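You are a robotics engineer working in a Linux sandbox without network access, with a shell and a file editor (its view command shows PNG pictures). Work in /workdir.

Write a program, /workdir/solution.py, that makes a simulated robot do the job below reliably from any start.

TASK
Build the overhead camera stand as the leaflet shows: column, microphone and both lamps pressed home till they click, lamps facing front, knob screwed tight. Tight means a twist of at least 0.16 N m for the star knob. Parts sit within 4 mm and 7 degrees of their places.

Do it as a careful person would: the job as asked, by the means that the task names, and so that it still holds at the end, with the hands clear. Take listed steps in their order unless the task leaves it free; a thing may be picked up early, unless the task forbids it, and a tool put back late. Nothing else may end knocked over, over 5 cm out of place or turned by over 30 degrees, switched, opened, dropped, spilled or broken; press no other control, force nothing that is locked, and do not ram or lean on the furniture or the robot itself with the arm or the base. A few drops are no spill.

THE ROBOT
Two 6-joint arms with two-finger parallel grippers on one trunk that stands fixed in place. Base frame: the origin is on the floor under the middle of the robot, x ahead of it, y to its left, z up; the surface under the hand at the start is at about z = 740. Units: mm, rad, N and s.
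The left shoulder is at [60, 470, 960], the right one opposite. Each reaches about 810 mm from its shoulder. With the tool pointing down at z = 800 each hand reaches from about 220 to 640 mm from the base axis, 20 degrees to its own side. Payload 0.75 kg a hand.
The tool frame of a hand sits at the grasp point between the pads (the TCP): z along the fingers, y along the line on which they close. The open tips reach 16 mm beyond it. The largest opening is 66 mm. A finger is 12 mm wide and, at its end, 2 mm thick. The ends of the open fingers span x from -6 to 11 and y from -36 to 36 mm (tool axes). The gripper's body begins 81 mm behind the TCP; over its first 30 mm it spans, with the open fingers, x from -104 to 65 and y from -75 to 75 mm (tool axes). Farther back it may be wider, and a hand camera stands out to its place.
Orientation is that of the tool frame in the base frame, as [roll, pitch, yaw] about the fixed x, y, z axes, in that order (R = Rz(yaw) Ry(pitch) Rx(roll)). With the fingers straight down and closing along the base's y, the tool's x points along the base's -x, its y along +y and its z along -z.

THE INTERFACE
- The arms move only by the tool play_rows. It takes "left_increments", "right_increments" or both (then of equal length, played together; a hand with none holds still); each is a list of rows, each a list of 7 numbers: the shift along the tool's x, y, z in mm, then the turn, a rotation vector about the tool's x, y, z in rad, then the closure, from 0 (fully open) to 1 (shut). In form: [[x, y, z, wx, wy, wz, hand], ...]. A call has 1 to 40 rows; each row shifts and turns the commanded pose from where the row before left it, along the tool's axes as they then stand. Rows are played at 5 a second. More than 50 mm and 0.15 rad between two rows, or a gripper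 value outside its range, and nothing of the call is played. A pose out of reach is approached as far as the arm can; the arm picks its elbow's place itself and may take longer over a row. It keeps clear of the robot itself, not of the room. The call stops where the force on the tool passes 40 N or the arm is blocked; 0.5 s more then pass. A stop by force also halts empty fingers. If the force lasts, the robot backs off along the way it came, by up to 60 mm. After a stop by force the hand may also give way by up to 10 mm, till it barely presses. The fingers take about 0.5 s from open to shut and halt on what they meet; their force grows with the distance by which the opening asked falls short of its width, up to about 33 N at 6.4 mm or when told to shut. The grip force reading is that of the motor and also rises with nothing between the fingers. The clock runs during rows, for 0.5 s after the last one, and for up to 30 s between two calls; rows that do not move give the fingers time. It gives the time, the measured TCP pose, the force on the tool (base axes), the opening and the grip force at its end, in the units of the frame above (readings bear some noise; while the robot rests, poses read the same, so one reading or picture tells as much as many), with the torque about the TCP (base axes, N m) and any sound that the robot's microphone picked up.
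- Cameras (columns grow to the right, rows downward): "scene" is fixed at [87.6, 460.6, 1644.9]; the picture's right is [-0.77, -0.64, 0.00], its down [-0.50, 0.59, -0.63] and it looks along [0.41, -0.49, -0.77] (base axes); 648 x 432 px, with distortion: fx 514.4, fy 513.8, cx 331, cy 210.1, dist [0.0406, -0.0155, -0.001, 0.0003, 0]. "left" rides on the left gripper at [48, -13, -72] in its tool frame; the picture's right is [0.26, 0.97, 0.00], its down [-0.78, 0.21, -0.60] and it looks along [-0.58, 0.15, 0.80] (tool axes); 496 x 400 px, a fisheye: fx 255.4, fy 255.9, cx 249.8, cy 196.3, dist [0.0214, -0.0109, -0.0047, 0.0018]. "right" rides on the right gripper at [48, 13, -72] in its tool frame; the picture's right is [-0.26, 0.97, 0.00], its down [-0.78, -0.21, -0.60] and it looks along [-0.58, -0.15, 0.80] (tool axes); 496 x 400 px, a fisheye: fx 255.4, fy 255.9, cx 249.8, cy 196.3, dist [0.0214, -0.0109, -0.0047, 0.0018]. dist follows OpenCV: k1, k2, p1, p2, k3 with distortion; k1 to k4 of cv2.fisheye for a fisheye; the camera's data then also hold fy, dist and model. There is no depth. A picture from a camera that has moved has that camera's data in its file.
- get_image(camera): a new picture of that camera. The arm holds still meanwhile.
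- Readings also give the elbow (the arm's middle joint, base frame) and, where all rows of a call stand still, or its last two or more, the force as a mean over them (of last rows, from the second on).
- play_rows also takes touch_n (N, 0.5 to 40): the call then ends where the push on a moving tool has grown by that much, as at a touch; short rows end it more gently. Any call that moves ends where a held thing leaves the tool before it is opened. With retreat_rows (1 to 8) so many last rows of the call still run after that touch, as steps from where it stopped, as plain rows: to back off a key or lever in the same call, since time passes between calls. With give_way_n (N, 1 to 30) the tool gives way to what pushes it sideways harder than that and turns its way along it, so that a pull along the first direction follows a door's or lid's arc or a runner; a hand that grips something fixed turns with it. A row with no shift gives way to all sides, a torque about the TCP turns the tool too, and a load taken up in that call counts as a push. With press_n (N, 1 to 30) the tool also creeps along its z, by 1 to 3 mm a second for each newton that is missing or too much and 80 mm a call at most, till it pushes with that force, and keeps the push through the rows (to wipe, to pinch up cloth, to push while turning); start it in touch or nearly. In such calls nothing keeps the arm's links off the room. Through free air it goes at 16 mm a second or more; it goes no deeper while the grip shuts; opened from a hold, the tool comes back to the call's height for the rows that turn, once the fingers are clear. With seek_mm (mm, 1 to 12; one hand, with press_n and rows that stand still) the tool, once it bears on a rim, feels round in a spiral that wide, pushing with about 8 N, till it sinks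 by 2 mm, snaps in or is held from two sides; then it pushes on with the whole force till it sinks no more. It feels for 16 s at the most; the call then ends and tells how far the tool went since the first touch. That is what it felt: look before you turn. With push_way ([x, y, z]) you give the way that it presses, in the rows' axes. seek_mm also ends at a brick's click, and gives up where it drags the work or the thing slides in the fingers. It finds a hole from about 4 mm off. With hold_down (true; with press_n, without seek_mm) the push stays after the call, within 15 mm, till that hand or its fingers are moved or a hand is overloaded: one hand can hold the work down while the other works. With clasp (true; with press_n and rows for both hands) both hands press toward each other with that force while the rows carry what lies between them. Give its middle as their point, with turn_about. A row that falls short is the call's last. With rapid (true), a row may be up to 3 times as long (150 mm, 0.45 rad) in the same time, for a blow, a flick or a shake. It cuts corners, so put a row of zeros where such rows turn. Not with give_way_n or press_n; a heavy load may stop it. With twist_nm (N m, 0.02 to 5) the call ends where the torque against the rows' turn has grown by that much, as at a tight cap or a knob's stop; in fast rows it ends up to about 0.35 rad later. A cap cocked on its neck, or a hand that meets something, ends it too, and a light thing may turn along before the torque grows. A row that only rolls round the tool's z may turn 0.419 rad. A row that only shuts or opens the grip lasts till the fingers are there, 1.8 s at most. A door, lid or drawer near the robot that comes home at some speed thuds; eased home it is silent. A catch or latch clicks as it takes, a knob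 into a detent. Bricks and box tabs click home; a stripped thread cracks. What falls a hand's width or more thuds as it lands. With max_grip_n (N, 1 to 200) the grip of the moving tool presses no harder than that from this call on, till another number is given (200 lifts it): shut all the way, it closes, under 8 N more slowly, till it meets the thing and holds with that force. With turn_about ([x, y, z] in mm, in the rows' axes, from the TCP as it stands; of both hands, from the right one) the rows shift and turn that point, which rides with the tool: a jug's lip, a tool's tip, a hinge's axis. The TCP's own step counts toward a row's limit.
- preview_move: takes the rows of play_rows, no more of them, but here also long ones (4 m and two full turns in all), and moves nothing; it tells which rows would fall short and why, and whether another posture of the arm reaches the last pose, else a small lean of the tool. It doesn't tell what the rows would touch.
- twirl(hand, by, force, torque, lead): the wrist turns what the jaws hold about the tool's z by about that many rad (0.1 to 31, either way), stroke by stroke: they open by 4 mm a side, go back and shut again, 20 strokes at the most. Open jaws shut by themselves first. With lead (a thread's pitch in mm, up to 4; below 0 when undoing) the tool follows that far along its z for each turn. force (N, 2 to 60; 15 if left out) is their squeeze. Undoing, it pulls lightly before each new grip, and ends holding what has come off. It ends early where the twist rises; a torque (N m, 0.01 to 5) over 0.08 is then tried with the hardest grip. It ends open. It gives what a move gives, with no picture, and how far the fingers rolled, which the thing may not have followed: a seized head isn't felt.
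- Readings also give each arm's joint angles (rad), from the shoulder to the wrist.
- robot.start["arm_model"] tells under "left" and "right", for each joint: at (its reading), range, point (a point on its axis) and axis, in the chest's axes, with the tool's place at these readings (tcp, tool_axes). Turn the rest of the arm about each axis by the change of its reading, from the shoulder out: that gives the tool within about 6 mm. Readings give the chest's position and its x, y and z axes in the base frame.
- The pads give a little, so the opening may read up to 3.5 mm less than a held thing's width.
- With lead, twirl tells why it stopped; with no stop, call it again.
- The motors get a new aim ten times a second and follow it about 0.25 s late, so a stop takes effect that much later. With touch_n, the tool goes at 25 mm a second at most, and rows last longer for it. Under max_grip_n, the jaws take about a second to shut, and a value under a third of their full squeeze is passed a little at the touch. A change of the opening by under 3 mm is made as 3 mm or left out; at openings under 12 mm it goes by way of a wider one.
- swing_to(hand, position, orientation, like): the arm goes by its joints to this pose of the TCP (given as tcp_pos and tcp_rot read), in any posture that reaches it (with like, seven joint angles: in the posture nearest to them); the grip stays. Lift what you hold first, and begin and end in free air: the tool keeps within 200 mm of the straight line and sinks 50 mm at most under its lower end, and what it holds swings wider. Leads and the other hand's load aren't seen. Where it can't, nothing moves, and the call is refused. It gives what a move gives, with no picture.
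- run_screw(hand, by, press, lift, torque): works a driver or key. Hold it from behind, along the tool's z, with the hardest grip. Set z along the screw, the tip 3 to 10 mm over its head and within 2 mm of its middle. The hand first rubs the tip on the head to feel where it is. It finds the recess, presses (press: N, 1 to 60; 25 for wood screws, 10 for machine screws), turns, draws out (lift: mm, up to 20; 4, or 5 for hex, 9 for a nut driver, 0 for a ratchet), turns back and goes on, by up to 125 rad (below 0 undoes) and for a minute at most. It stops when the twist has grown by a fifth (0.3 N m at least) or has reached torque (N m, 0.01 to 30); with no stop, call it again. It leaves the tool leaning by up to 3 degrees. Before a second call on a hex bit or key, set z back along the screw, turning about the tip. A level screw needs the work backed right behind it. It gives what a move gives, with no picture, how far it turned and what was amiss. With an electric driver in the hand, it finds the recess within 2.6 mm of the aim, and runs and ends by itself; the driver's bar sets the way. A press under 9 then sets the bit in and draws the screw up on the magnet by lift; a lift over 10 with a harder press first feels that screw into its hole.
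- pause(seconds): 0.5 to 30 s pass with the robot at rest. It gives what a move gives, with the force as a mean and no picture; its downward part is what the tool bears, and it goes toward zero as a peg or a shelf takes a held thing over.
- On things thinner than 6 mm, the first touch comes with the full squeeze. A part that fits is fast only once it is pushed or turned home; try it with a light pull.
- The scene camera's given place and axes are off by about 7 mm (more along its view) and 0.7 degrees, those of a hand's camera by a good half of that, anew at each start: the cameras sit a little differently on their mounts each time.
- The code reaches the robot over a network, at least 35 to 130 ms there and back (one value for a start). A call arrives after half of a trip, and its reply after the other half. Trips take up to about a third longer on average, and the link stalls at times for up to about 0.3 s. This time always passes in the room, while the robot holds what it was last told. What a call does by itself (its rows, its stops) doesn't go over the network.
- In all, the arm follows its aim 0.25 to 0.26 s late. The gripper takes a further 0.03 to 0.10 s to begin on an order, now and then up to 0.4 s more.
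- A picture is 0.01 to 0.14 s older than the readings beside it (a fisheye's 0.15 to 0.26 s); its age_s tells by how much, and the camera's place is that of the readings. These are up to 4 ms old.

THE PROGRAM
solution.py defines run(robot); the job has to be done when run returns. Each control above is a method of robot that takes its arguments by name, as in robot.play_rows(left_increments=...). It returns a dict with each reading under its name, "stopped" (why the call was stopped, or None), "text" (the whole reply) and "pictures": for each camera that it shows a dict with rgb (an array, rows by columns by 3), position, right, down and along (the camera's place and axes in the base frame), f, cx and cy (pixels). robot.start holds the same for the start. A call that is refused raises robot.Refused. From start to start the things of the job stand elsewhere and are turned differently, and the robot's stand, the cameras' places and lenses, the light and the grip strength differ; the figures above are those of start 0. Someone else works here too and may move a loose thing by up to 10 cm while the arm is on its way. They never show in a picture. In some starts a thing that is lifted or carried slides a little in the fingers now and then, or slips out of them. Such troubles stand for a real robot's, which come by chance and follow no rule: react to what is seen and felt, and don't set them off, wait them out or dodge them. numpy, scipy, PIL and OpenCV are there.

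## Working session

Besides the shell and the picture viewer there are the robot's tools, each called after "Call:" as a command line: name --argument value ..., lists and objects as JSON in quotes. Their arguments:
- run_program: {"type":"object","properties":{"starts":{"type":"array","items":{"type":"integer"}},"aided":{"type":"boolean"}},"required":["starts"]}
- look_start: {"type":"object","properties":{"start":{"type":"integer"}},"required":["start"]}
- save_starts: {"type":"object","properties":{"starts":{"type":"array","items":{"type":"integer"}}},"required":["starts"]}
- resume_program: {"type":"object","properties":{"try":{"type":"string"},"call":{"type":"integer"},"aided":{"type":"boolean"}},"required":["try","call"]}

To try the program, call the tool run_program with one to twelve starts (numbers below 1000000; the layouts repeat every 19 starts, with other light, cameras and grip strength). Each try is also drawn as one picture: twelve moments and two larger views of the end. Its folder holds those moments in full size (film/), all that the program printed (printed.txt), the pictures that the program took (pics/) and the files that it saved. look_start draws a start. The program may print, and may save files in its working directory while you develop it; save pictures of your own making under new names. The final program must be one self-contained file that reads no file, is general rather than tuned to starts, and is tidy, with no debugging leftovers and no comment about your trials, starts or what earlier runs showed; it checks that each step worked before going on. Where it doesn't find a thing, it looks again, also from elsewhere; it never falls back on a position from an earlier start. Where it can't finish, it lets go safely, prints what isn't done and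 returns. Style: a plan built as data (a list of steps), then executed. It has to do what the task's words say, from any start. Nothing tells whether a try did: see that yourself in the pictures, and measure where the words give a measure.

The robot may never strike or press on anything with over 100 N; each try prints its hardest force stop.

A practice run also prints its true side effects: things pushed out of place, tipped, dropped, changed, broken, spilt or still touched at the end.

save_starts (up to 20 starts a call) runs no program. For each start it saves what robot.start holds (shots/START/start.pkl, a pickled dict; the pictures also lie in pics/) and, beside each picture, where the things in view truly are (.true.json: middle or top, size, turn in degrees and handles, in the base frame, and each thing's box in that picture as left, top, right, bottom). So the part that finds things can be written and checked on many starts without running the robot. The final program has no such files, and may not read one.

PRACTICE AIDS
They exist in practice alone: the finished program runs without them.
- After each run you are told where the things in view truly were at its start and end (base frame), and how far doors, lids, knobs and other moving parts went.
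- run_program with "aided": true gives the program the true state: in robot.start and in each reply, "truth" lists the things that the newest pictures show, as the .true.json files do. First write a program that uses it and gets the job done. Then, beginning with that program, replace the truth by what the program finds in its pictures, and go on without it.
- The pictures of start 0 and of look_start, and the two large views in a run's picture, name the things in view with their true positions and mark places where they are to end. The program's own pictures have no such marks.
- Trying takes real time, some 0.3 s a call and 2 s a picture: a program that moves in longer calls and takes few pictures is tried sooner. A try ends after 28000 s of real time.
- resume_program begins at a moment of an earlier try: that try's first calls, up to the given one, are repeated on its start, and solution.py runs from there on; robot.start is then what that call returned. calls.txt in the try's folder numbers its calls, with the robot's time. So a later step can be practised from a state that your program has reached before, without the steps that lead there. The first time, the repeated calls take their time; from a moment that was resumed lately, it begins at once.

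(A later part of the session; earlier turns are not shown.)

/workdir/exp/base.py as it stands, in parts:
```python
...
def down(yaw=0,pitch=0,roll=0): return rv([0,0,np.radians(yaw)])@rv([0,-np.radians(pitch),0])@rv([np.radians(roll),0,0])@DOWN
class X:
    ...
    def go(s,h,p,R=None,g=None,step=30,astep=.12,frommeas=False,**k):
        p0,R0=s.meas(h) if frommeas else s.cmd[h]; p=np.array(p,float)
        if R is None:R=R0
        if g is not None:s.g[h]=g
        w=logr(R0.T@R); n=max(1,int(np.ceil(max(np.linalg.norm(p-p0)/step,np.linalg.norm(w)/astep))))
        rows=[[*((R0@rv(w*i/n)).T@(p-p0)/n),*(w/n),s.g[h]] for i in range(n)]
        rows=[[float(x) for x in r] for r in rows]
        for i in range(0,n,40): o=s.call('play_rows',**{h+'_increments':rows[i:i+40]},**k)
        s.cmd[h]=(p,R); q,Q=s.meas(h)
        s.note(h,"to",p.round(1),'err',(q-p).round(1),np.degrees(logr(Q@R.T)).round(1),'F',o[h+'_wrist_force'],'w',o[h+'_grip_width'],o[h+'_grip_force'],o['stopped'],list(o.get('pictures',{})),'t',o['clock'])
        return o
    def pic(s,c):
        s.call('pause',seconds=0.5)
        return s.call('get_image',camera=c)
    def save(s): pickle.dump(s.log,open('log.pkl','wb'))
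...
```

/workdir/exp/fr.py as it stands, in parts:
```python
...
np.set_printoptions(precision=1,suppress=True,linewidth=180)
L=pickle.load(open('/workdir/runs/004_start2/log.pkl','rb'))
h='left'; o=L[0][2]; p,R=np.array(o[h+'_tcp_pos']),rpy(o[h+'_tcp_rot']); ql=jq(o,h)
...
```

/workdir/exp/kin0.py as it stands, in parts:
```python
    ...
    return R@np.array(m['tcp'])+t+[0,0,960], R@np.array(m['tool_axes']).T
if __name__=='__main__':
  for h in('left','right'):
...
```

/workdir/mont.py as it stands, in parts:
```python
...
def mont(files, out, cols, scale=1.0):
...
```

```bash
cd /workdir; cut -c1-700 runs/005_start0/notes.txt
```

```text
{'stopped': None, 'text': 'right hand would fall short: row 2 (row 2: the arm is stretched; short by 374.0 mm and 0.0 rad; no clear posture reaches the last pose from here)', 'right hand would fall short': 'row 2 (row 2: the arm is stretched; short by 374.0 mm and 0.0 rad; no clear posture reaches the last pose from here)', 'truth': [{'name': 'camera stand base', 'centre': [531.0, -23.0, 766.0], 'size': [160.0, 140.0, 52.0], 'yaw': -69.0, 'tilt': 0, 'foot_top_z': [740.0, 792.0]}, {'name': 'battery pack', 'centre': [289.0, -289.0, 777.0], 'size': [44.0, 22.0, 75.0], 'yaw': 160.0, 'tilt': 0, 'foot_top_z': [740.0, 815.0]}, {'name': 'short spacer', 'centre': [587.0, 181.0, 769.0], 'size': [30.0,
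left to [ 350.  400. 1000.] err [ 2.6 -1.3 -2.9] [-0.7  0.9  0.1] F [3.0, -0.2, 0.6] w 66.0 0.0 None [] t 2.9
right to [380. -30. 900.] err [ 0.5 -1.3  3.6] [-0.2  0.  -0.1] F [-3.7, -5.2, -1.4] w 0.0 25.4 None [] t 5.1
right to [380. -30. 790.] err [2.7 2.3 7.8] [ 0.1 -0.3 -0.1] F [0.5, 0.2, 1.2] w 0.0 25.0 None [] t 6.5
touch {'touch_n': 3} [382.8, -27.7, 756.1] [3.14, 0.005, 3.14] F [-1.2, -0.7, 2.8] None t 9.2 stopped in row 5 (right hand): the force on the tool changed by as much as was asked; the commanded pose now lies on the row's line, as far along as the tool got ["stopped in row 5 (right hand): the force on the tool changed by as much as was asked; the commanded pose now lies on the row's line, as far along as the tool got"]
still {} [382.7, -27.8, 756.2] [3.14, 0.005, 3.14] F [1.0, 1.5, 0.0] [0.28, 0.29, 1.36] t 10.6 None []
deeper {} [383.0, -26.9, 756.1] [3.135, 0.007, 3.14] F [-3.1, -5.0, 9.7] [-2.89, -4.55, 7.92] t 12.0 None []
deeper {} [383.2, -26.7, 756.0] [3.135, 0.009, 3.14] F [-12.2, -15.9, 21.1] [-10.75, -14.76, 19.03] t 13.4 None []
deeper {} [382.9, -24.6, 756.3] [3.128, 0.008, 3.14] F [0.1, 0.7, -0.7] [-16.29, -21.68, 27.92] t 14.5 stopped in row 3 (right hand): the force on the tool passed its limit at 40 N (the readings are from after the stop); the commanded pose is now the measured one ['stops so far: 1, the hardest at 40 N', 'stopped in row 3 (right hand): the force on the tool passed its limit at 40 N (the readings are from after the stop); the commanded pose is now the measured one']
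deeper {} [383.4, -23.9, 756.0] [3.124, 0.012, 3.14] F [-4.1, -4.6, 6.0] [-3.6, -3.39, 4.56] t 15.9 None ['stops so far: 1, the hardest at 40 N']
deeper {} [383.4, -23.3, 756.0] [3.122, 0.012, 3.14] F [-9.9, -12.1, 18.1] [-9.28, -11.29, 17.47] t 17.3 None ['stops so far: 1, the hardest at 40 N']
deeper {} [383.6, -22.8, 755.9] [3.119, 0.012, 3.14] F [-17.2, -20.4, 30.0] [-16.01, -19.68, 28.12] t 18.7 None ['stops so far: 1, the hardest at 40 N']
up90 {} [383.5, -23.6, 756.3] [3.122, 0.011, 3.14] F [2.5, 5.5, 5.8] None t 19.4 stopped in row 1 (right hand): the force on the tool passed its limit at 40 N (the readings are from after the stop); the commanded pose is now the measured one ['stops so far: 2, the hardest at 40 N', 'stopped in row 1 (right hand): the force on the tool passed its limit at 40 N (the readings are from after the stop); the commanded pose is now the measured one']
touch {'touch_n': 3} [383.9, -22.2, 756.3] [3.117, 0.012, 3.138] F [-0.1, 0.0, -0.3] None t 20.5 stopped in row 1 (right hand): the force on the tool changed by as much as was asked; the commanded pose now lies on the row's line, as far along as the tool got ['stops so far: 2, the hardest at 40 N', "stopped in row 1 (right hand): the force on the tool changed by as much as was asked; the commanded pose now lies on the row's line, as far along as the tool got"]
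press10 {'press_n': 10} [384.3, -21.6, 756.2] [3.114, 0.014, -3.14] F [-7.8, -8.6, 8.0] [-6.5, -9.2, 9.32] t 23.1 None ['stops so far: 2, the hardest at 40 N']
still {} [384.4, -21.4, 756.2] [3.114, 0.014, -3.14] F [-5.5, -7.3, 7.1] [-6.35, -8.51, 7.36] t 24.5 None ['stops so far: 2, the hardest at 40 N']
press30 {'press_n': 30} [384.3, -18.4, 756.2] [3.105, 0.016, -3.138] F [0.3, 1.5, -0.3] [-9.87, -13.27, 16.97] t 26.2 stopped in row 5 (right hand): the force on the tool passed its limit at 41 N (the readings are from after the stop); the commanded pose is now the measured one ['stops so far: 3, the hardest at 41 N', 'stopped in row 5 (right hand): the force on the tool passed its limit at 41 N (the readings are from after the stop); the commanded pose is now the measured one']
still {} [384.2, -18.7, 756.1] [3.105, 0.016, -3.138] F [1.3, 0.0, -0.2] [0.96, 1.34, -0.23] t 27.6 None ['stops so far: 3, the hardest at 41 N']
up40 {} [381.2, -24.1, 781.2] [3.128, 0.0, -3.138] F [4.8, 4.8, -1.6] [2.85, 4.06, -2.04] t 29.2 None ['stops so far: 3, the hardest at 41 N']
up40 {} [379.5, -26.6, 818.8] [3.135, -0.007, -3.138] F [0.3, 1.0, -1.9] [0.02, 0.58, -1.87] t 30.8 None ['stops so far: 3, the hardest at 41 N']
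force stop {} [384.8, -18.3, 756.1] [3.101, 0.016, -3.135] F [-0.3, -1.6, 5.2] None t 34.0 stopped in row 13 (right hand): the force on the tool passed its limit at 52 N (the readings are from after the stop); the commanded pose is now the measured one ['stops so far: 4, the hardest at 52 N', 'stopped in row 13 (right hand): the force on the tool passed its limit at 52 N (the readings are from after the stop); the commanded pose is now the measured one']
still {} [385.0, -19.3, 756.1] [3.1, 0.017, -3.135] F [2.8, 3.7, 3.7] [2.16, 3.17, 4.98] t 35.4 None ['stops so far: 4, the hardest at 52 N']
up90 {} [379.8, -26.4, 829.4] [3.121, 0.002, -3.133] F [1.2, -0.4, -1.7] [0.06, 0.58, -1.99] t 37.2 None ['stops so far: 4, the hardest at 52 N']
clock: 38.8
left_tcp_pos: [351.9, 400.1, 997.3]
left_tcp_rot: [-3.129, -0.016, -3.141]
left_wrist_force: [-0.7, -0.4, 0.2]
left_ft_torque: [-0.01, 0.01, 0.01]
left_grip_width: 66.0
left_grip_force: 0.0
left_joint angles: [0.225, -0.161, 0.0, 1.963, 0.016, 1.353, 0.222]
left_elbow: [69.9, 468.1, 1266.1]
right_tcp_pos: [428.0, -64.3, 855.1]
right_tcp_rot: [-3.114, 0.567, -2.768]
right_wrist_force: [2.5, 4.7, -1.3]
right_ft_torque: [-0.07, 0.0, -0.06]
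right_grip_width: 0.0
right_grip_force: 25.9
right_joint angles: [0.949, 0.541, 0.0, 1.604, -0.588, 0.604, 1.007]
right_elbow: [179.8, -303.0, 1187.0]
chest position: [0.0, 0.1, 960.1]
chest axes: [[1.0, 0.0, 0.0], [0.0, 1.0, 0.0], [0.0, 0.0, 1.0]]
stops so far: 4, the hardest at 52 N
right to [540. -20. 830.] err [-5.  -3.  -9.8] [-0.9  0.7 -0.2] F [-4.0, -4.0, 0.6] w 66.0 0.0 None [] t 40.4
right to [550. -15. 772.] err [-7.4 -1.9  5.6] [-0.7  0.8 -0.1] F [2.8, 3.8, 2.1] w 66.0 0.2 stopped in row 2 (right hand): the force on the tool passed its limit at 40 N (the readings are from after the stop); the commanded pose is now the measured one [] t 42.9
grip {} [540.2, -14.8, 777.0] [-3.138, 0.593, -2.777] F [3.8, 6.5, 0.2] [3.86, 5.81, 0.68] t 46.0 None ['stops so far: 5, the hardest at 52 N']
right to [520. -15. 772.] err [ 5.  -9.4  4.7] [ 0.7  0.7 -2.5] F [18.0, 10.9, 0.1] w 40.3 31.3 None [] t 48.6
[{'name': 'camera stand base', 'centre': [520.0, -32.0, 766.0], 'size': [160.0, 140.0, 52.0], 'yaw': -69.0, 'tilt': 0, 'foot_top_z': [740.0, 792.0]}]
right to [490. -15. 772.] err [ 13.3 -17.9   4.8] [ 0.1  0.6 -3.4] F [19.8, 6.5, -0.2] w 40.6 32.3 None [] t 51.2
[{'name': 'camera stand base', 'centre': [504.0, -38.0, 766.0], 'size': [160.0, 140.0, 52.0], 'yaw': -70.0, 'tilt': 0, 'foot_top_z': [740.0, 792.0]}]
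right to [460. -15. 772.] err [ 19.3 -26.3   5. ] [-1.6  0.4 -3.2] F [11.6, -5.2, 1.1] w 33.3 7.5 None [] t 53.7
[{'name': 'camera stand base', 'centre': [491.0, -37.0, 766.0], 'size': [160.0, 140.0, 52.0], 'yaw': -73.0, 'tilt': 0, 'foot_top_z': [740.0, 792.0]}]
right to [430. -15. 772.] err [22.3 -4.9  4.6] [-1.6  0.9 -0.3] F [0.1, 1.0, 0.0] w 0.0 25.7 stopped in row 1 (right hand): the held thing left the tool; the commanded pose is now the measured one [] t 55.3
[{'name': 'camera stand base', 'centre': [491.0, -37.0, 766.0], 'size': [160.0, 140.0, 52.0], 'yaw': -73.0, 'tilt': 0, 'foot_top_z': [740.0, 792.0]}]
open {} [451.9, -19.5, 778.8] [-3.112, 0.587, -2.761] F [-0.5, -0.3, -0.2] [-0.69, -0.71, 1.18] t 58.5 None ['stops so far: 5, the hardest at 52 N']
right to [400. -15. 872.] err [23.9 -3.2 -9.6] [-2.6  1.3 -0.2] F [2.4, 2.8, -1.7] w 65.7 0.0 None [] t 59.9
```

```bash
cd /workdir
mkdir -p src; cat > src/a_geom.py <<'E'
import cv2
import numpy as np
from scipy.spatial.transform import Rotation

EX, EY, EZ = np.eye(3)


# ---------------------------------------------------------------- geometry
def unit(v):
    return v / np.maximum(np.linalg.norm(v, axis=-1, keepdims=True), 1e-9)


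def norm(v):
    return float(np.linalg.norm(v))


def rot(w):
    return cv2.Rodrigues(np.array(w, float))[0]


def rotvec(R):
    return Rotation.from_matrix(R).as_rotvec()


def turn(axis, degrees):
    return rot(np.asarray(axis) * np.radians(degrees))


def pose(p=(0, 0, 0), R=None):
    T = np.eye(4)
    T[:3, 3] = p
    if R is not None:
        T[:3, :3] = R
    return T


def flat(x, y, z, yaw=0.0):
    return pose((x, y, z), turn(EZ, yaw))


def inv(T):
    return pose(-T[:3, :3].T @ T[:3, 3], T[:3, :3].T)


def carry(T, points):
    return np.asarray(points, float) @ T[:3, :3].T + T[:3, 3]


def nudged(T, d):
    """T shifted by d[:3] and turned about its own origin by d[3:], both in the outer axes."""
    return pose(T[:3, 3] + d[:3], rot(d[3:6]) @ T[:3, :3])


def shifted(T, v):
    return pose(T[:3, 3] + v, T[:3, :3])


def gap(A, B):
    """The nudge that takes B to A."""
    return np.r_[A[:3, 3] - B[:3, 3], rotvec(A[:3, :3] @ B[:3, :3].T)]


def apart(A, B):
    d = gap(A, B)
    return norm(d[:3]), float(np.degrees(norm(d[3:])))


def yaw_of(T):
    return float(np.degrees(np.arctan2(T[1, 0], T[0, 0])))


def tilt_of(T):
    return float(np.degrees(np.arccos(np.clip(T[2, 2], -1, 1))))


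def wrap(angle, period=360.0):
    return (angle + period / 2) % period - period / 2


E
cat > src/b_shape.py <<'E'
# ---------------------------------------------------------------- shapes
class Solid:
    """A box, an upright cylinder or a ball, given by its bounds, with at most one pocket."""

    def __init__(self, kind, lo, hi, paint=None, pocket=None):
        self.kind, self.paint, self.pocket = kind, paint, pocket
        self.lo, self.hi = np.array(lo, float), np.array(hi, float)
        self.mid, self.half = (self.lo + self.hi) / 2, (self.hi - self.lo) / 2

    def span(self, eye, rays):
        """Where the lines eye + t * rays enter and leave."""
        o = eye - self.mid
        d = np.where(np.abs(rays) < 1e-9, 1e-9, rays)
        t0, t1 = (-self.half - o) / d, (self.half - o) / d
        enter, leave = np.minimum(t0, t1).max(1), np.maximum(t0, t1).min(1)
        if self.kind != 'box':
            k = 3 if self.kind == 'ball' else 2
            a, b = (d[:, :k] ** 2).sum(1), d[:, :k] @ o[:k]
            disc = b * b - a * (o[:k] @ o[:k] - self.half[0] ** 2)
            root = np.sqrt(np.maximum(disc, 0))
            enter = np.maximum(enter, (-b - root) / a)
            leave = np.where(disc > 0, np.minimum(leave, (-b + root) / a), -np.inf)
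        return enter, leave

    def hit(self, eye, rays):
        """The first t at which each line is in the material, inf where it misses."""
        enter, leave = self.span(eye, rays)
        if self.pocket is not None:
            a, b = self.pocket.span(eye, rays)
            enter = np.where((a <= enter + 1e-6) & (b > enter), b, enter)
        return np.where((leave > enter + 1e-6) & (enter > 0), enter, np.inf)

    def distance(self, points):
        d = np.abs(points - self.mid)
        if self.kind == 'ball':
            return np.linalg.norm(d, axis=1) - self.half[0]
        if self.kind == 'round':
            d = np.c_[np.hypot(d[:, 0], d[:, 1]) - self.half[0], d[:, 2] - self.half[2]]
        else:
            d = d - self.half
        return np.linalg.norm(np.maximum(d, 0), axis=1) + np.minimum(d.max(1), 0)


class Shape:
    """Solids, and points along the lines that they show in a picture."""

    def __init__(self, pitch=2.0):
        self.pitch, self.solids, self.limbs, self.lines = pitch, [], [], []
        self.packed = None

    def _add(self, points, along, n1, n2, fillet, weight):
        n = len(points)
        cols = [np.broadcast_to(v, (n, 3)) for v in (points, along, n1, n2)]
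        self.lines.append(np.c_[np.hstack(cols), np.tile([fillet, weight, len(self.lines)], (n, 1))])

    def line(self, a, b, n1=EZ, n2=EZ, fillet=0.0, weight=1.0):
        a, b = np.array(a, float), np.array(b, float)
        length = norm(b - a)
        trim = min(0.3 * length, 1.0 + fillet) / length
        s = np.linspace(trim, 1 - trim, max(2, int(length / self.pitch + 0.37)))[:, None]
        self._add(a + s * (b - a), unit(b - a), n1, n2, fillet, weight)

    def ring(self, x, y, z, r, up=1.0, out=1.0, fillet=0.0, weight=1.0):
        a = np.linspace(0, 2 * np.pi, max(12, int(6.28 * r / self.pitch)), endpoint=False)
        radial = np.c_[np.cos(a), np.sin(a), 0 * a]
        self._add(r * radial + [x, y, z], np.cross(EZ, radial), up * EZ,
                  out * radial if out else up * EZ, fillet, weight)

    def frame(self, x, y, z, sx, sy, up=1.0, out=1.0, fillet=0.0, weight=1.0):
        c = np.array([x, y, z])
        for n, t, a, b in ((EX, EY, sx, sy), (EY, EX, sy, sx)):
            for s in (-1, 1):
                m = c + s * n * a / 2
                self.line(m - t * b / 2, m + t * b / 2, up * EZ, out * s * n if out else up * EZ, fillet, weight)

    def posts(self, x, y, sx, sy, z0, z1, out=1.0, fillet=0.0, weight=1.0):
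        for i in (-1, 1):
            for j in (-1, 1):
                px, py = x + i * sx / 2, y + j * sy / 2
                self.line((px, py, z0), (px, py, z1), out * i * EX, out * j * EY, fillet, weight)

    def box(self, x, y, sx, sy, z0, z1, paint, fillet=0.0, hole=None, foot=0.5, weight=1.0):
        """hole is (sx, sy, floor); foot is the weight of the lower edges."""
        self.frame(x, y, z1, sx, sy, 1, 1, fillet, weight)
        self.posts(x, y, sx, sy, z0, z1, 1, fillet, weight)
        if foot:
            self.frame(x, y, z0, sx, sy, -1, 1, fillet, foot)
        pocket = None
        if hole:
            hx, hy, floor = hole
            self.frame(x, y, z1, hx, hy, 1, -1, 0, weight)
            pocket = Solid('box', (x - hx / 2, y - hy / 2, floor), (x + hx / 2, y + hy / 2, z1 + 1))
        self.solids.append(Solid('box', (x - sx / 2, y - sy / 2, z0), (x + sx / 2, y + sy / 2, z1), paint, pocket))

    def drum(self, x, y, r, z0, z1, paint, fillet=0.0, bore=None, top=1.0, foot=0.5, side=1.0):
        if top:
            self.ring(x, y, z1, r, 1, 1, fillet, top)
        if foot:
            self.ring(x, y, z0, r, -1, 1, fillet, foot)
        pocket = None
        if bore:
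            self.ring(x, y, z1, bore, 1, -1)
            self.ring(x, y, z0, bore, -1, -1)
            pocket = Solid('round', (x - bore, y - bore, z0 - 1), (x + bore, y + bore, z1 + 1))
        self.solids.append(Solid('round', (x - r, y - r, z0), (x + r, y + r, z1), paint, pocket))
        if side:
            self.limbs.append((self.solids[-1], side))

    def ball(self, z, r, paint):
        self.solids.append(Solid('ball', (-r, -r, z - r), (r, r, z + r), paint))
        self.limbs.append((self.solids[-1], 1.0))

    def outline(self, eye):
        """Points, directions, weights and line numbers of the lines that face the eye (own axes)."""
        if self.packed is None:
            self.packed = np.vstack(self.lines)
        L = self.packed
        P, D, n1, n2, r = L[:, 0:3], L[:, 3:6], L[:, 6:9], L[:, 9:12], L[:, 12:13]
        axis = P - r * (n1 + n2)
        sight = unit(eye - axis)
        a, b = (sight * n1).sum(1), (sight * n2).sum(1)
        graze = unit(np.cross(D, sight))
        graze *= np.sign((graze * (n1 + n2)).sum(1, keepdims=True))
        crease = np.minimum(a, b) > 0.05
        P = axis + r * np.where(crease[:, None], unit(n1 + n2), graze)
        weight = L[:, 13] * (np.maximum(a, b) > 0.08) * np.where(crease & (r[:, 0] > 0.9), 0.4, 1.0)
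        out = [np.c_[P, D, weight, L[:, 14]]]
        for k, (s, w) in enumerate(self.limbs):
            number, radius, v = len(self.lines) + 2 * k, s.half[0], eye - s.mid
            if s.kind == 'ball':
                c = min(radius / norm(v), 0.99)
                e1 = unit(np.cross(v, [0.31, 0.52, 0.8]))
                t = np.linspace(0, 2 * np.pi, 32, endpoint=False)[:, None]
                radial = np.cos(t) * e1 + np.sin(t) * np.cross(unit(v), e1)
                points = s.mid + radius * (c * unit(v) + np.sqrt(1 - c * c) * radial)
                out.append(np.c_[points, np.cross(unit(v), radial), np.tile([w, number], (32, 1))])
                continue
            c = min(radius / max(norm(v[:2]), 1e-6), 1.0)
            z = np.linspace(-1, 1, max(2, int(2 * s.half[2] / self.pitch)))[:, None] * (s.half[2] - 1) * EZ
            for side in (0, 1):
                t = np.arctan2(v[1], v[0]) + (2 * side - 1) * np.arccos(c)
                points = s.mid + z + radius * np.array([np.cos(t), np.sin(t), 0])
                out.append(np.c_[points, np.tile([0, 0, 1, w * (c < 0.8), number + side], (len(z), 1))])
        out = np.vstack(out)
        return out[:, :3], out[:, 3:6], out[:, 6], out[:, 7].astype(int)

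    def hit(self, eye, rays):
        return np.array([s.hit(eye, rays) for s in self.solids])

    def distance(self, points):
        return np.min([s.distance(points) for s in self.solids], axis=0)


E
cat > src/d_view.py <<'E'
# ---------------------------------------------------------------- pictures
class View:
    """One picture, its lens, and the camera's pose as far as it is known."""

    def __init__(self, picture):
        self.rgb = np.asarray(picture['rgb'])
        self.height, self.width = self.rgb.shape[:2]
        self.focal = np.array([picture['f'], picture.get('fy', picture['f'])], float)
        self.centre = np.array([picture['cx'], picture['cy']], float)
        self.dist = np.array(picture.get('dist', np.zeros(5)), float)
        self.fisheye = picture.get('model') == 'fisheye'
        axes = np.array([picture[k] for k in ('right', 'down', 'along')], float).T
        self.T = pose(picture['position'], Rotation.from_matrix(axes).as_matrix())
        self.smooth = cv2.GaussianBlur(self.rgb.astype(np.float32), (0, 0), 0.7)
        self.free = np.zeros((self.height, self.width), np.uint8)
        self.free[3:-3, 3:-3] = 1
        if self.fisheye:
            v, u = np.indices(self.free.shape)
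            self.free[np.hypot(u - self.centre[0], v - self.centre[1]) > 1.03 * self.focal[0]] = 0

    def pixels(self, points):
        """Pixels of points in the outer frame."""
        x = (np.asarray(points, float) - self.T[:3, 3]) @ self.T[:3, :3]
        k = self.dist
        if self.fisheye:
            r = np.maximum(np.hypot(x[..., 0], x[..., 1]), 1e-9)
            t = np.minimum(np.arctan2(r, x[..., 2]), 1.6)
            s = t * t
            xy = x[..., :2] * (t * (1 + s * (k[0] + s * (k[1] + s * (k[2] + s * k[3])))) / r)[..., None]
        else:
            a, b = np.moveaxis(np.clip(x[..., :2] / np.maximum(x[..., 2:], 1e-3), -1.2, 1.2), -1, 0)
            s = a * a + b * b
            g = 1 + s * (k[0] + s * (k[1] + s * k[4]))
            xy = np.stack([a * g + 2 * k[2] * a * b + k[3] * (s + 2 * a * a),
                           b * g + k[2] * (s + 2 * b * b) + 2 * k[3] * a * b], -1)
        return xy * self.focal + self.centre

    def rays(self, pixels):
        xy = (np.asarray(pixels, float).reshape(-1, 2) - self.centre) / self.focal
        k = self.dist
        if self.fisheye:
            r = np.maximum(np.linalg.norm(xy, axis=1), 1e-9)
            t = r
            for _ in range(4):
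                s = t * t
                t = r / (1 + s * (k[0] + s * (k[1] + s * (k[2] + s * k[3]))))
            x = np.c_[xy * (np.sin(t) / r)[:, None], np.cos(t)]
        else:
            x = unit(np.c_[cv2.undistortPoints(xy[:, None], np.eye(3), k)[:, 0], np.ones(len(xy))])
        return x @ self.T[:3, :3].T

    def on_level(self, pixels, z):
        d = self.rays(pixels)
        return self.T[:3, 3] + d * ((z - self.T[2, 3]) / np.minimum(d[:, 2], -1e-3))[:, None]

    def at(self, image, uv):
        """An image's values at these pixels, zero outside."""
        u, v = np.rint(uv[..., 0]).astype(int), np.rint(uv[..., 1]).astype(int)
        inside = (u >= 0) & (u < self.width) & (v >= 0) & (v < self.height)
        values = image[np.clip(v, 0, self.height - 1), np.clip(u, 0, self.width - 1)]
        return values * (inside if values.ndim == inside.ndim else inside[..., None])

    def hidden(self, points, bodies, slack=1.2):
        """Which points lie behind one of the bodies, given as (shape, pose)."""
        eye = self.T[:3, 3]
        rays = points - eye
        reach = 1 - slack / np.linalg.norm(rays, axis=1)
        out = np.zeros(len(points), bool)
        for shape, T in bodies:
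            out |= shape.hit(carry(inv(T), eye), rays @ T[:3, :3]).min(0) < reach
        return out

    def marks(self, shape, T, others=(), spacing=3.0):
        """The points of a shape's lines that this picture shows."""
        P, D, weight, line = shape.outline(carry(inv(T), self.T[:3, 3]))
        index = np.nonzero(weight > 0)[0]
        X = carry(T, P[index])
        uv = self.pixels(X)
        step = self.pixels(X + 0.5 * D[index] @ T[:3, :3].T) - uv
        scale = 2 * np.linalg.norm(step, axis=1) * shape.pitch
        stride = np.clip(np.rint(spacing / np.maximum(scale, 0.1)), 1, 8).astype(int)
        keep = (self.at(self.free, uv) > 0) & (index % stride == 0)
        keep[keep] = ~self.hidden(X[keep], [(shape, T), *others])
        index, along = index[keep], unit(step[keep])
        return dict(index=index, local=P[index], uv=uv[keep], normal=along[:, ::-1] * [-1, 1],
                    weight=weight[index], line=line[index])

    def edges(self, m, reach):
        """Offsets along each mark's normal, and how strong an edge lies at each."""
        d = np.arange(-reach - 1, reach + 1.01, 0.5)
        spots = (m['uv'][:, None] + d[None, :, None] * m['normal'][:, None]).astype(np.float32)
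        along = (m['normal'][:, None, ::-1] * [1, -1]).astype(np.float32)
        colour = sum(cv2.remap(self.smooth, spots + s * along, None, cv2.INTER_LINEAR,
                               borderMode=cv2.BORDER_REPLICATE) for s in (-1, 0, 1)) / 3
        slope = (colour[:, 2:] - colour[:, :-2]) / np.sqrt(colour[:, 1:-1].mean(2, keepdims=True) + 12)
        total, count = slope.copy(), np.ones(len(slope))
        same = (m['line'][1:] == m['line'][:-1]) & (np.linalg.norm(np.diff(m['uv'], axis=0), axis=1) < 9)
        total[1:] += slope[:-1] * same[:, None, None]
        total[:-1] += slope[1:] * same[:, None, None]
        count[1:] += same
        count[:-1] += same
        slope = total / count[:, None, None]
        grey = slope.mean(2, keepdims=True)
        strength = np.sqrt(grey[..., 0] ** 2 + 2.0 * ((slope - grey) ** 2).mean(2))
        return d[1:-1], strength * self.at(self.free, spots[:, 1:-1])

    def match(self, m, spread):
        """For each mark the offset of the likeliest edge, and how clear that edge is (0 to 1)."""
        d, s = self.edges(m, np.ceil(2.2 * spread + 1))
        a, b, c = s[:, :-2], s[:, 1:-1], s[:, 2:]
        clear = np.where((b > a) & (b >= c) & (a > 0) & (c > 0), b * b / (b * b + 0.25 ** 2), 0)
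        best = np.argmax(clear * b ** 0.3 * np.exp(-0.5 * (d[1:-1] / spread) ** 2), axis=1)
        rows = np.arange(len(s))
        a, b, c = a[rows, best], b[rows, best], c[rows, best]
        return d[1:-1][best] + 0.25 * (a - c) / np.minimum(a - 2 * b + c, -1e-6), clear[rows, best]

    def pull(self, X, normal):
        """How far a point's pixel moves along the normal for each mm that the point moves."""
        uv = self.pixels(X)
        return np.stack([((self.pixels(X + 0.01 * e) - uv) * normal).sum(1) * 100 for e in np.eye(3)], 1)


E
cat > exp/mdl.py <<'E'
import sys,pickle,json
for f in ('a_geom','b_shape','d_view'): exec(open(f'/workdir/src/{f}.py').read())
np.set_printoptions(precision=2,suppress=True,linewidth=170)
D=dict(pl_t=12,pl_f=2,so_y=22,so_w=40,so_h=21,ho_x=50,ho_y=-40,ho_sx=53,ho_sy=31,ho_z=28,ho_w=4,
 bo_t=18, sp_w=30,sp_h=22, bar_t=10,bar_w=36,bar_l=194,hub_w=30,hub_h=22,hub_z=20,lp_x=80,lp_w=8,lp_z=18,
 la_x=36,la_y=28,la_z=36,la_f=2,led_x=30,led_z0=5,led_z1=31,
 bm_y1=65,bm_y0=-100,bm_w=36,bm_t=10,bh_z=20,cw_y=50,cw_r=4,cw_z=30,mp_y=-60,mp_r=3.5,mp_z=20,tr_y=-125,tr_x=70,tr_sy=52,tr_z=18,tr_w=4,tr_f=4,th_x=10,th_r=13,
 co_w=20,co_z=148,st_r=4,st_z=160, ba_x=44,ba_y=22,ba_z=75,ba_f=3, w_r=18,w_z=24,w_b=5,w_f=.5,
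 mi_r=6.5,mi_R=10.5,mi_c=35.5, kn_r=16.5,kn_z0=16,kn_z=27,kf_r=15,kf_z=5,kn_n=8,kn_f=1.5,
 ca_x=60,ca_y=42,ca_z=28,ca_f=3,sc_x=-6,sc_sx=40,sc_sy=34,bu_x=22,bu_d=12,bu_r=3.5)
def shapes(d):
    class N: pass
    p=N(); p.__dict__.update(d); S={}
    s=S['base']=Shape(); s.box(0,0,160,140,0,p.pl_t,'dark',p.pl_f,foot=.3); s.box(0,p.so_y,p.so_w,p.so_w,p.pl_t,52,'dark',hole=(p.so_h,p.so_h,p.pl_t)); s.box(p.ho_x,p.ho_y,p.ho_sx,p.ho_sy,p.pl_t,p.ho_z,'dark',hole=(p.ho_sx-2*p.ho_w,p.ho_sy-2*p.ho_w,p.pl_t))
    s=S['board']=Shape(3); s.box(0,0,250,250,0,p.bo_t,'wood',foot=.3)
    for n,z in(('short',22),('long',40)): s=S[n]=Shape(); s.box(0,0,p.sp_w,p.sp_w,0,z,n,hole=(p.sp_h,p.sp_h,-1))
    s=S['bar']=Shape(); s.box(0,0,p.bar_l,p.bar_w,0,p.bar_t,'metal'); s.box(0,0,p.hub_w,p.hub_w,p.bar_t,p.hub_z,'metal',hole=(p.hub_h,p.hub_h,-1))
    for x in(-1,1): s.box(x*p.lp_x,0,p.lp_w,p.lp_w,p.bar_t,p.lp_z,'metal')
    s=S['lamp']=Shape(); s.box(0,0,p.la_x,p.la_y,0,p.la_z,'dark',p.la_f)
    c=[(-p.led_x/2,-14,p.led_z0),(p.led_x/2,-14,p.led_z0),(p.led_x/2,-14,p.led_z1),(-p.led_x/2,-14,p.led_z1)]
    for i in range(4): s.line(c[i],c[i-1],-EY,-EY)
    s=S['boom']=Shape(); s.box(0,(p.bm_y0+p.bm_y1)/2,p.bm_w,p.bm_y1-p.bm_y0,0,p.bm_t,'metal'); s.box(0,0,p.hub_w,p.hub_w,p.bm_t,p.bh_z,'metal',hole=(p.hub_h,p.hub_h,-1))
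    s.drum(0,p.cw_y,p.cw_r,p.bm_t,p.cw_z,'metal'); s.drum(0,p.mp_y,p.mp_r,p.bm_t,p.mp_z,'metal')
    s.box(0,p.tr_y,p.tr_x,p.tr_sy,0,p.tr_z,'dark',hole=(p.tr_x-2*p.tr_w,p.tr_sy-2*p.tr_w,p.tr_f)); s.ring(p.th_x,p.tr_y,p.tr_f,p.th_r,1,-1)
    s=S['column']=Shape(); s.box(0,0,p.co_w,p.co_w,0,p.co_z,'metal'); s.drum(0,0,p.st_r,p.co_z,p.st_z,'metal')
    s=S['battery']=Shape(); s.box(0,0,p.ba_x,p.ba_y,0,p.ba_z,'teal',p.ba_f)
    s=S['weight']=Shape(); s.drum(0,0,p.w_r,0,p.w_z,'yellow',p.w_f,bore=p.w_b)
    s=S['mic']=Shape(); s.drum(0,0,p.mi_r,0,p.mi_c-8,'dark',top=0); s.ball(p.mi_c,p.mi_R,'metal')
    s=S['knob']=Shape(); s.drum(0,0,p.kn_r,p.kn_z0,p.kn_z,'red',p.kn_f); s.drum(0,0,p.kf_r,0,p.kf_z,'dark'); s.drum(0,0,p.kn_n,p.kf_z,p.kn_z0,'dark',top=0,foot=0)
    s=S['camera']=Shape(); s.box(0,0,p.ca_x,p.ca_y,0,p.ca_z,'white',p.ca_f); s.frame(p.sc_x,0,p.ca_z,p.sc_sx,p.sc_sy,1,0)
    for k in(-1,0,1): s.ring(p.bu_x,k*p.bu_d,p.ca_z,p.bu_r,1,0)
    return S
KIND={'camera stand base':'base','battery pack':'battery','short spacer':'short','long spacer':'long','lamp bar':'bar','camera boom':'boom','counterweight':'weight','small camera':'camera','square column':'column','little lamp':'lamp','star knob':'knob','microphone':'mic','boom parts board':'board','column parts board':'board'}
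def bodies_from(truth):
    B=[]
    for t in truth:
        k=KIND.get(t['name'])
        if k is None: continue
        T=flat(*t['centre'][:2],758 if k=='camera' else t['foot_top_z'][0],t['yaw'])
        if k=='boom': T=T@flat(0,44,0)
        B.append([k,T])
    return B
def fingermask(views):
    g=np.percentile([v.rgb.max(2) for v in views],85,axis=0); m=(g<75).astype(np.uint8)
    m=cv2.morphologyEx(m,cv2.MORPH_OPEN,np.ones((3,3)))
    return cv2.dilate(m,np.ones((9,9)))
def draw(v,bodies,zoom=3,box=None,flip=True):
    im=cv2.resize((255*(v.rgb[...,::-1]/255.)**.7).astype(np.uint8),None,fx=zoom,fy=zoom,interpolation=cv2.INTER_CUBIC)
    for i,(s,T) in enumerate(bodies):
        m=v.marks(s,T,bodies[:i]+bodies[i+1:])
        for u in m['uv']: cv2.circle(im,tuple(np.rint((u+.5)*zoom*4-2).astype(int)),3,(0,255,0),-1,cv2.LINE_AA,2)
    if box is not None:
        u,w,r=box; im=cv2.getRectSubPix(im,(int(2*r*zoom),int(2*r*zoom)),(u*zoom,w*zoom))
    return cv2.rotate(im,cv2.ROTATE_180) if flip else im
E
cat > exp/cam0.py <<'E'
from mdl import *
sys.path.insert(0,'/workdir'); from mont import mont
L=pickle.load(open('/workdir/runs/004_start2/log.pkl','rb'))
V={i:View(o['pictures'][k['camera']]) for i,(n,k,o) in enumerate(L) if n=='get_image'}
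for h in('left','right'):
    ids=[i for i in V if L[i][1]['camera']==h]; m=fingermask([V[i] for i in ids])
    for i in ids: V[i].free[m>0]=0; V[i].hand=h; V[i].read=V[i].T.copy(); V[i].o=L[i-1][2]
S=shapes(D); B=bodies_from(L[0][2]['truth'])
def fitcam(v,bodies,spreads):
    for sp in spreads:
        H=np.diag([1e-3]*3+[10]*3); g=np.zeros(6); sc=0;n=0
        for i,(s,T) in enumerate(bodies):
            m=v.marks(s,T,bodies[:i]+bodies[i+1:])
            if len(m['uv'])<3: continue
            r,c=v.match(m,sp); X=carry(T,m['local']); p=v.pull(X,m['normal']); J=-np.c_[p,np.cross(X-v.T[:3,3],p)]
            w=m['weight']*c/(1+(r/(.6*sp))**2); H+=J.T@(J*w[:,None]); g+=J.T@(w*r); sc+=(m['weight']*c/(1+r*r)).sum(); n+=m['weight'].sum()
        v.T=nudged(v.T,np.linalg.solve(H,g))
    return sc/max(n,1)
if __name__=='__main__':
    bodies=[(S[k],T) for k,T in B if k in('board','base','lamp','short','long','battery','weight','camera')]
    last={}
    for i,v in V.items():
        best=[]
        for T0 in [v.read]+([nudged(v.read,last[v.hand])] if v.hand in last else []):
            v.T=T0.copy(); sc=fitcam(v,bodies,[12,12,10,8,6,5,4,3,2,2,1.5,1.5]); best.append((sc,v.T))
        sc,v.T=max(best,key=lambda b:b[0]); d=gap(v.T,v.read); last[v.hand]=d
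        print(i,round(sc,2),d[:3].round(1),np.degrees(d[3:]).round(1),end=' | ' if list(V).index(i)%2==0 else '\n')
    pickle.dump({i:v.T for i,v in V.items()},open('cams.pkl','wb'))
    al=[(S[k],T) for k,T in B]
    mont([draw(V[i],al,2) for i in(5,45,102,188)],'../tmp/a.png',2)
E
cd exp; time python3 cam0.py
```

```text
5 0.55 [ 9.2 -3.3  0.9] [-0.3  1.5  1.7] | 10 0.58 [ 7.4 -4.8 -1. ] [0.4 0.7 2.3]
16 0.56 [ 7.9 -1.9  0. ] [-0.5  0.4  2.1] | 22 0.65 [ 6.3 -2.9 -0. ] [-1.1  1.   1.3]
28 0.54 [ 3.7 -3.8 -2.3] [-0.8 -1.   1.4] | 34 0.64 [ 4.1  1.1 -1. ] [-0.7  0.7  1.9]
40 0.48 [10.2 -1.  12. ] [0.4 4.4 1.3] | 45 0.82 [ 3.1 -2.3 -1.3] [0.1 0.1 1.6]
51 0.59 [ 2.5 -5.6 -1.4] [-0.4 -0.3  1.6] | 57 0.59 [ 6.6 -2.7  0.5] [-0.8  0.7  1.1]
62 0.59 [ 8.7  2.1 -4.9] [-1.1  1.1  1. ] | 68 0.59 [  9.2   4.8 -11.9] [ 0.6 -0.9  2.4]
74 0.66 [ 4.5 -2.7  0.1] [-0.8  0.2  0.8] | 79 0.66 [ 3.1 -2.  -1.1] [0.  0.2 1.4]
85 0.5 [4.3 3.3 0.6] [-1.4  0.4  1.6] | 91 0.72 [ 3.7 -2.3  1.6] [-0.4  0.6  1.1]
96 0.8 [ 3.5 -1.9 -0.8] [0.3 0.3 1.5] | 102 0.6 [ 3.1  2.7 -0.2] [-0.5  0.1  1.5]
108 0.63 [ 5.2 -1.4 -0.7] [-1.8  0.6  0.9] | 113 0.8 [ 4.  -1.9  0.7] [0.4 0.6 1.5]
119 0.69 [3.  1.9 0.1] [0.2 0.  1.7] | 125 0.85 [ 2.6 -1.3 -0.2] [-0.7  0.1  1.5]
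130 0.77 [ 4.1 -2.6 -0.1] [0.7 0.5 1.6] | 136 0.72 [2.7 2.  0.1] [ 0.3 -0.1  1.6]
142 0.86 [ 4.6 -4.8  3.1] [0.5 1.2 1.6] | 147 0.92 [ 3.1 -2.5  0. ] [0.7 0.3 1.5]
153 0.69 [3.  2.4 0. ] [0.1 0.  1.5] | 158 0.33 [ -8.8 -13.6  -5.4] [ 3.4 -2.4  4.3]
163 0.82 [6.3 3.8 4.6] [-0.7  2.3  4.7] | 168 0.81 [5.6 5.5 1.2] [-1.4  2.5  5.9]
173 0.74 [6.6 3.2 0.1] [-1.   2.7  6.2] | 178 0.75 [7.9 5.6 5.2] [-0.5  2.9  4.1]
183 0.77 [7.  5.7 0.5] [-1.   3.3  5.4] | 188 0.7 [4.7 4.5 1. ] [-1.9  2.4  5.9]
193 0.78 [6.2 6.5 5.1] [-0.9  2.5  3.6] | 198 0.75 [6.3 6.7 1.9] [-2.   2.8  5.4]
203 0.66 [6.1 4.7 1.3] [-1.8  2.8  5.9] | 208 0.69 [7.9 8.3 4.2] [-1.3  3.1  3.5]
213 0.73 [ 6.7  8.3 -0.1] [-2.1  2.9  5.4] | 218 0.71 [ 6.9  6.5 -0.3] [-2.5  2.6  5.9]
223 0.76 [7.6 7.7 2.4] [-1.9  3.1  3.2] | 228 0.78 [ 8.5  7.9 -3.5] [-2.5  3.2  4.9]
233 0.81 [5.  1.6 3.9] [-3.   3.2  5.4] | 238 0.74 [2.3 1.5 3.8] [-2.1  2.4  4.3]
243 0.49 [-29.7   7.  -33.5] [-6.1 -5.9  3.9] | 
real	0m28.409s
user	0m27.887s
sys	0m0.486s
```

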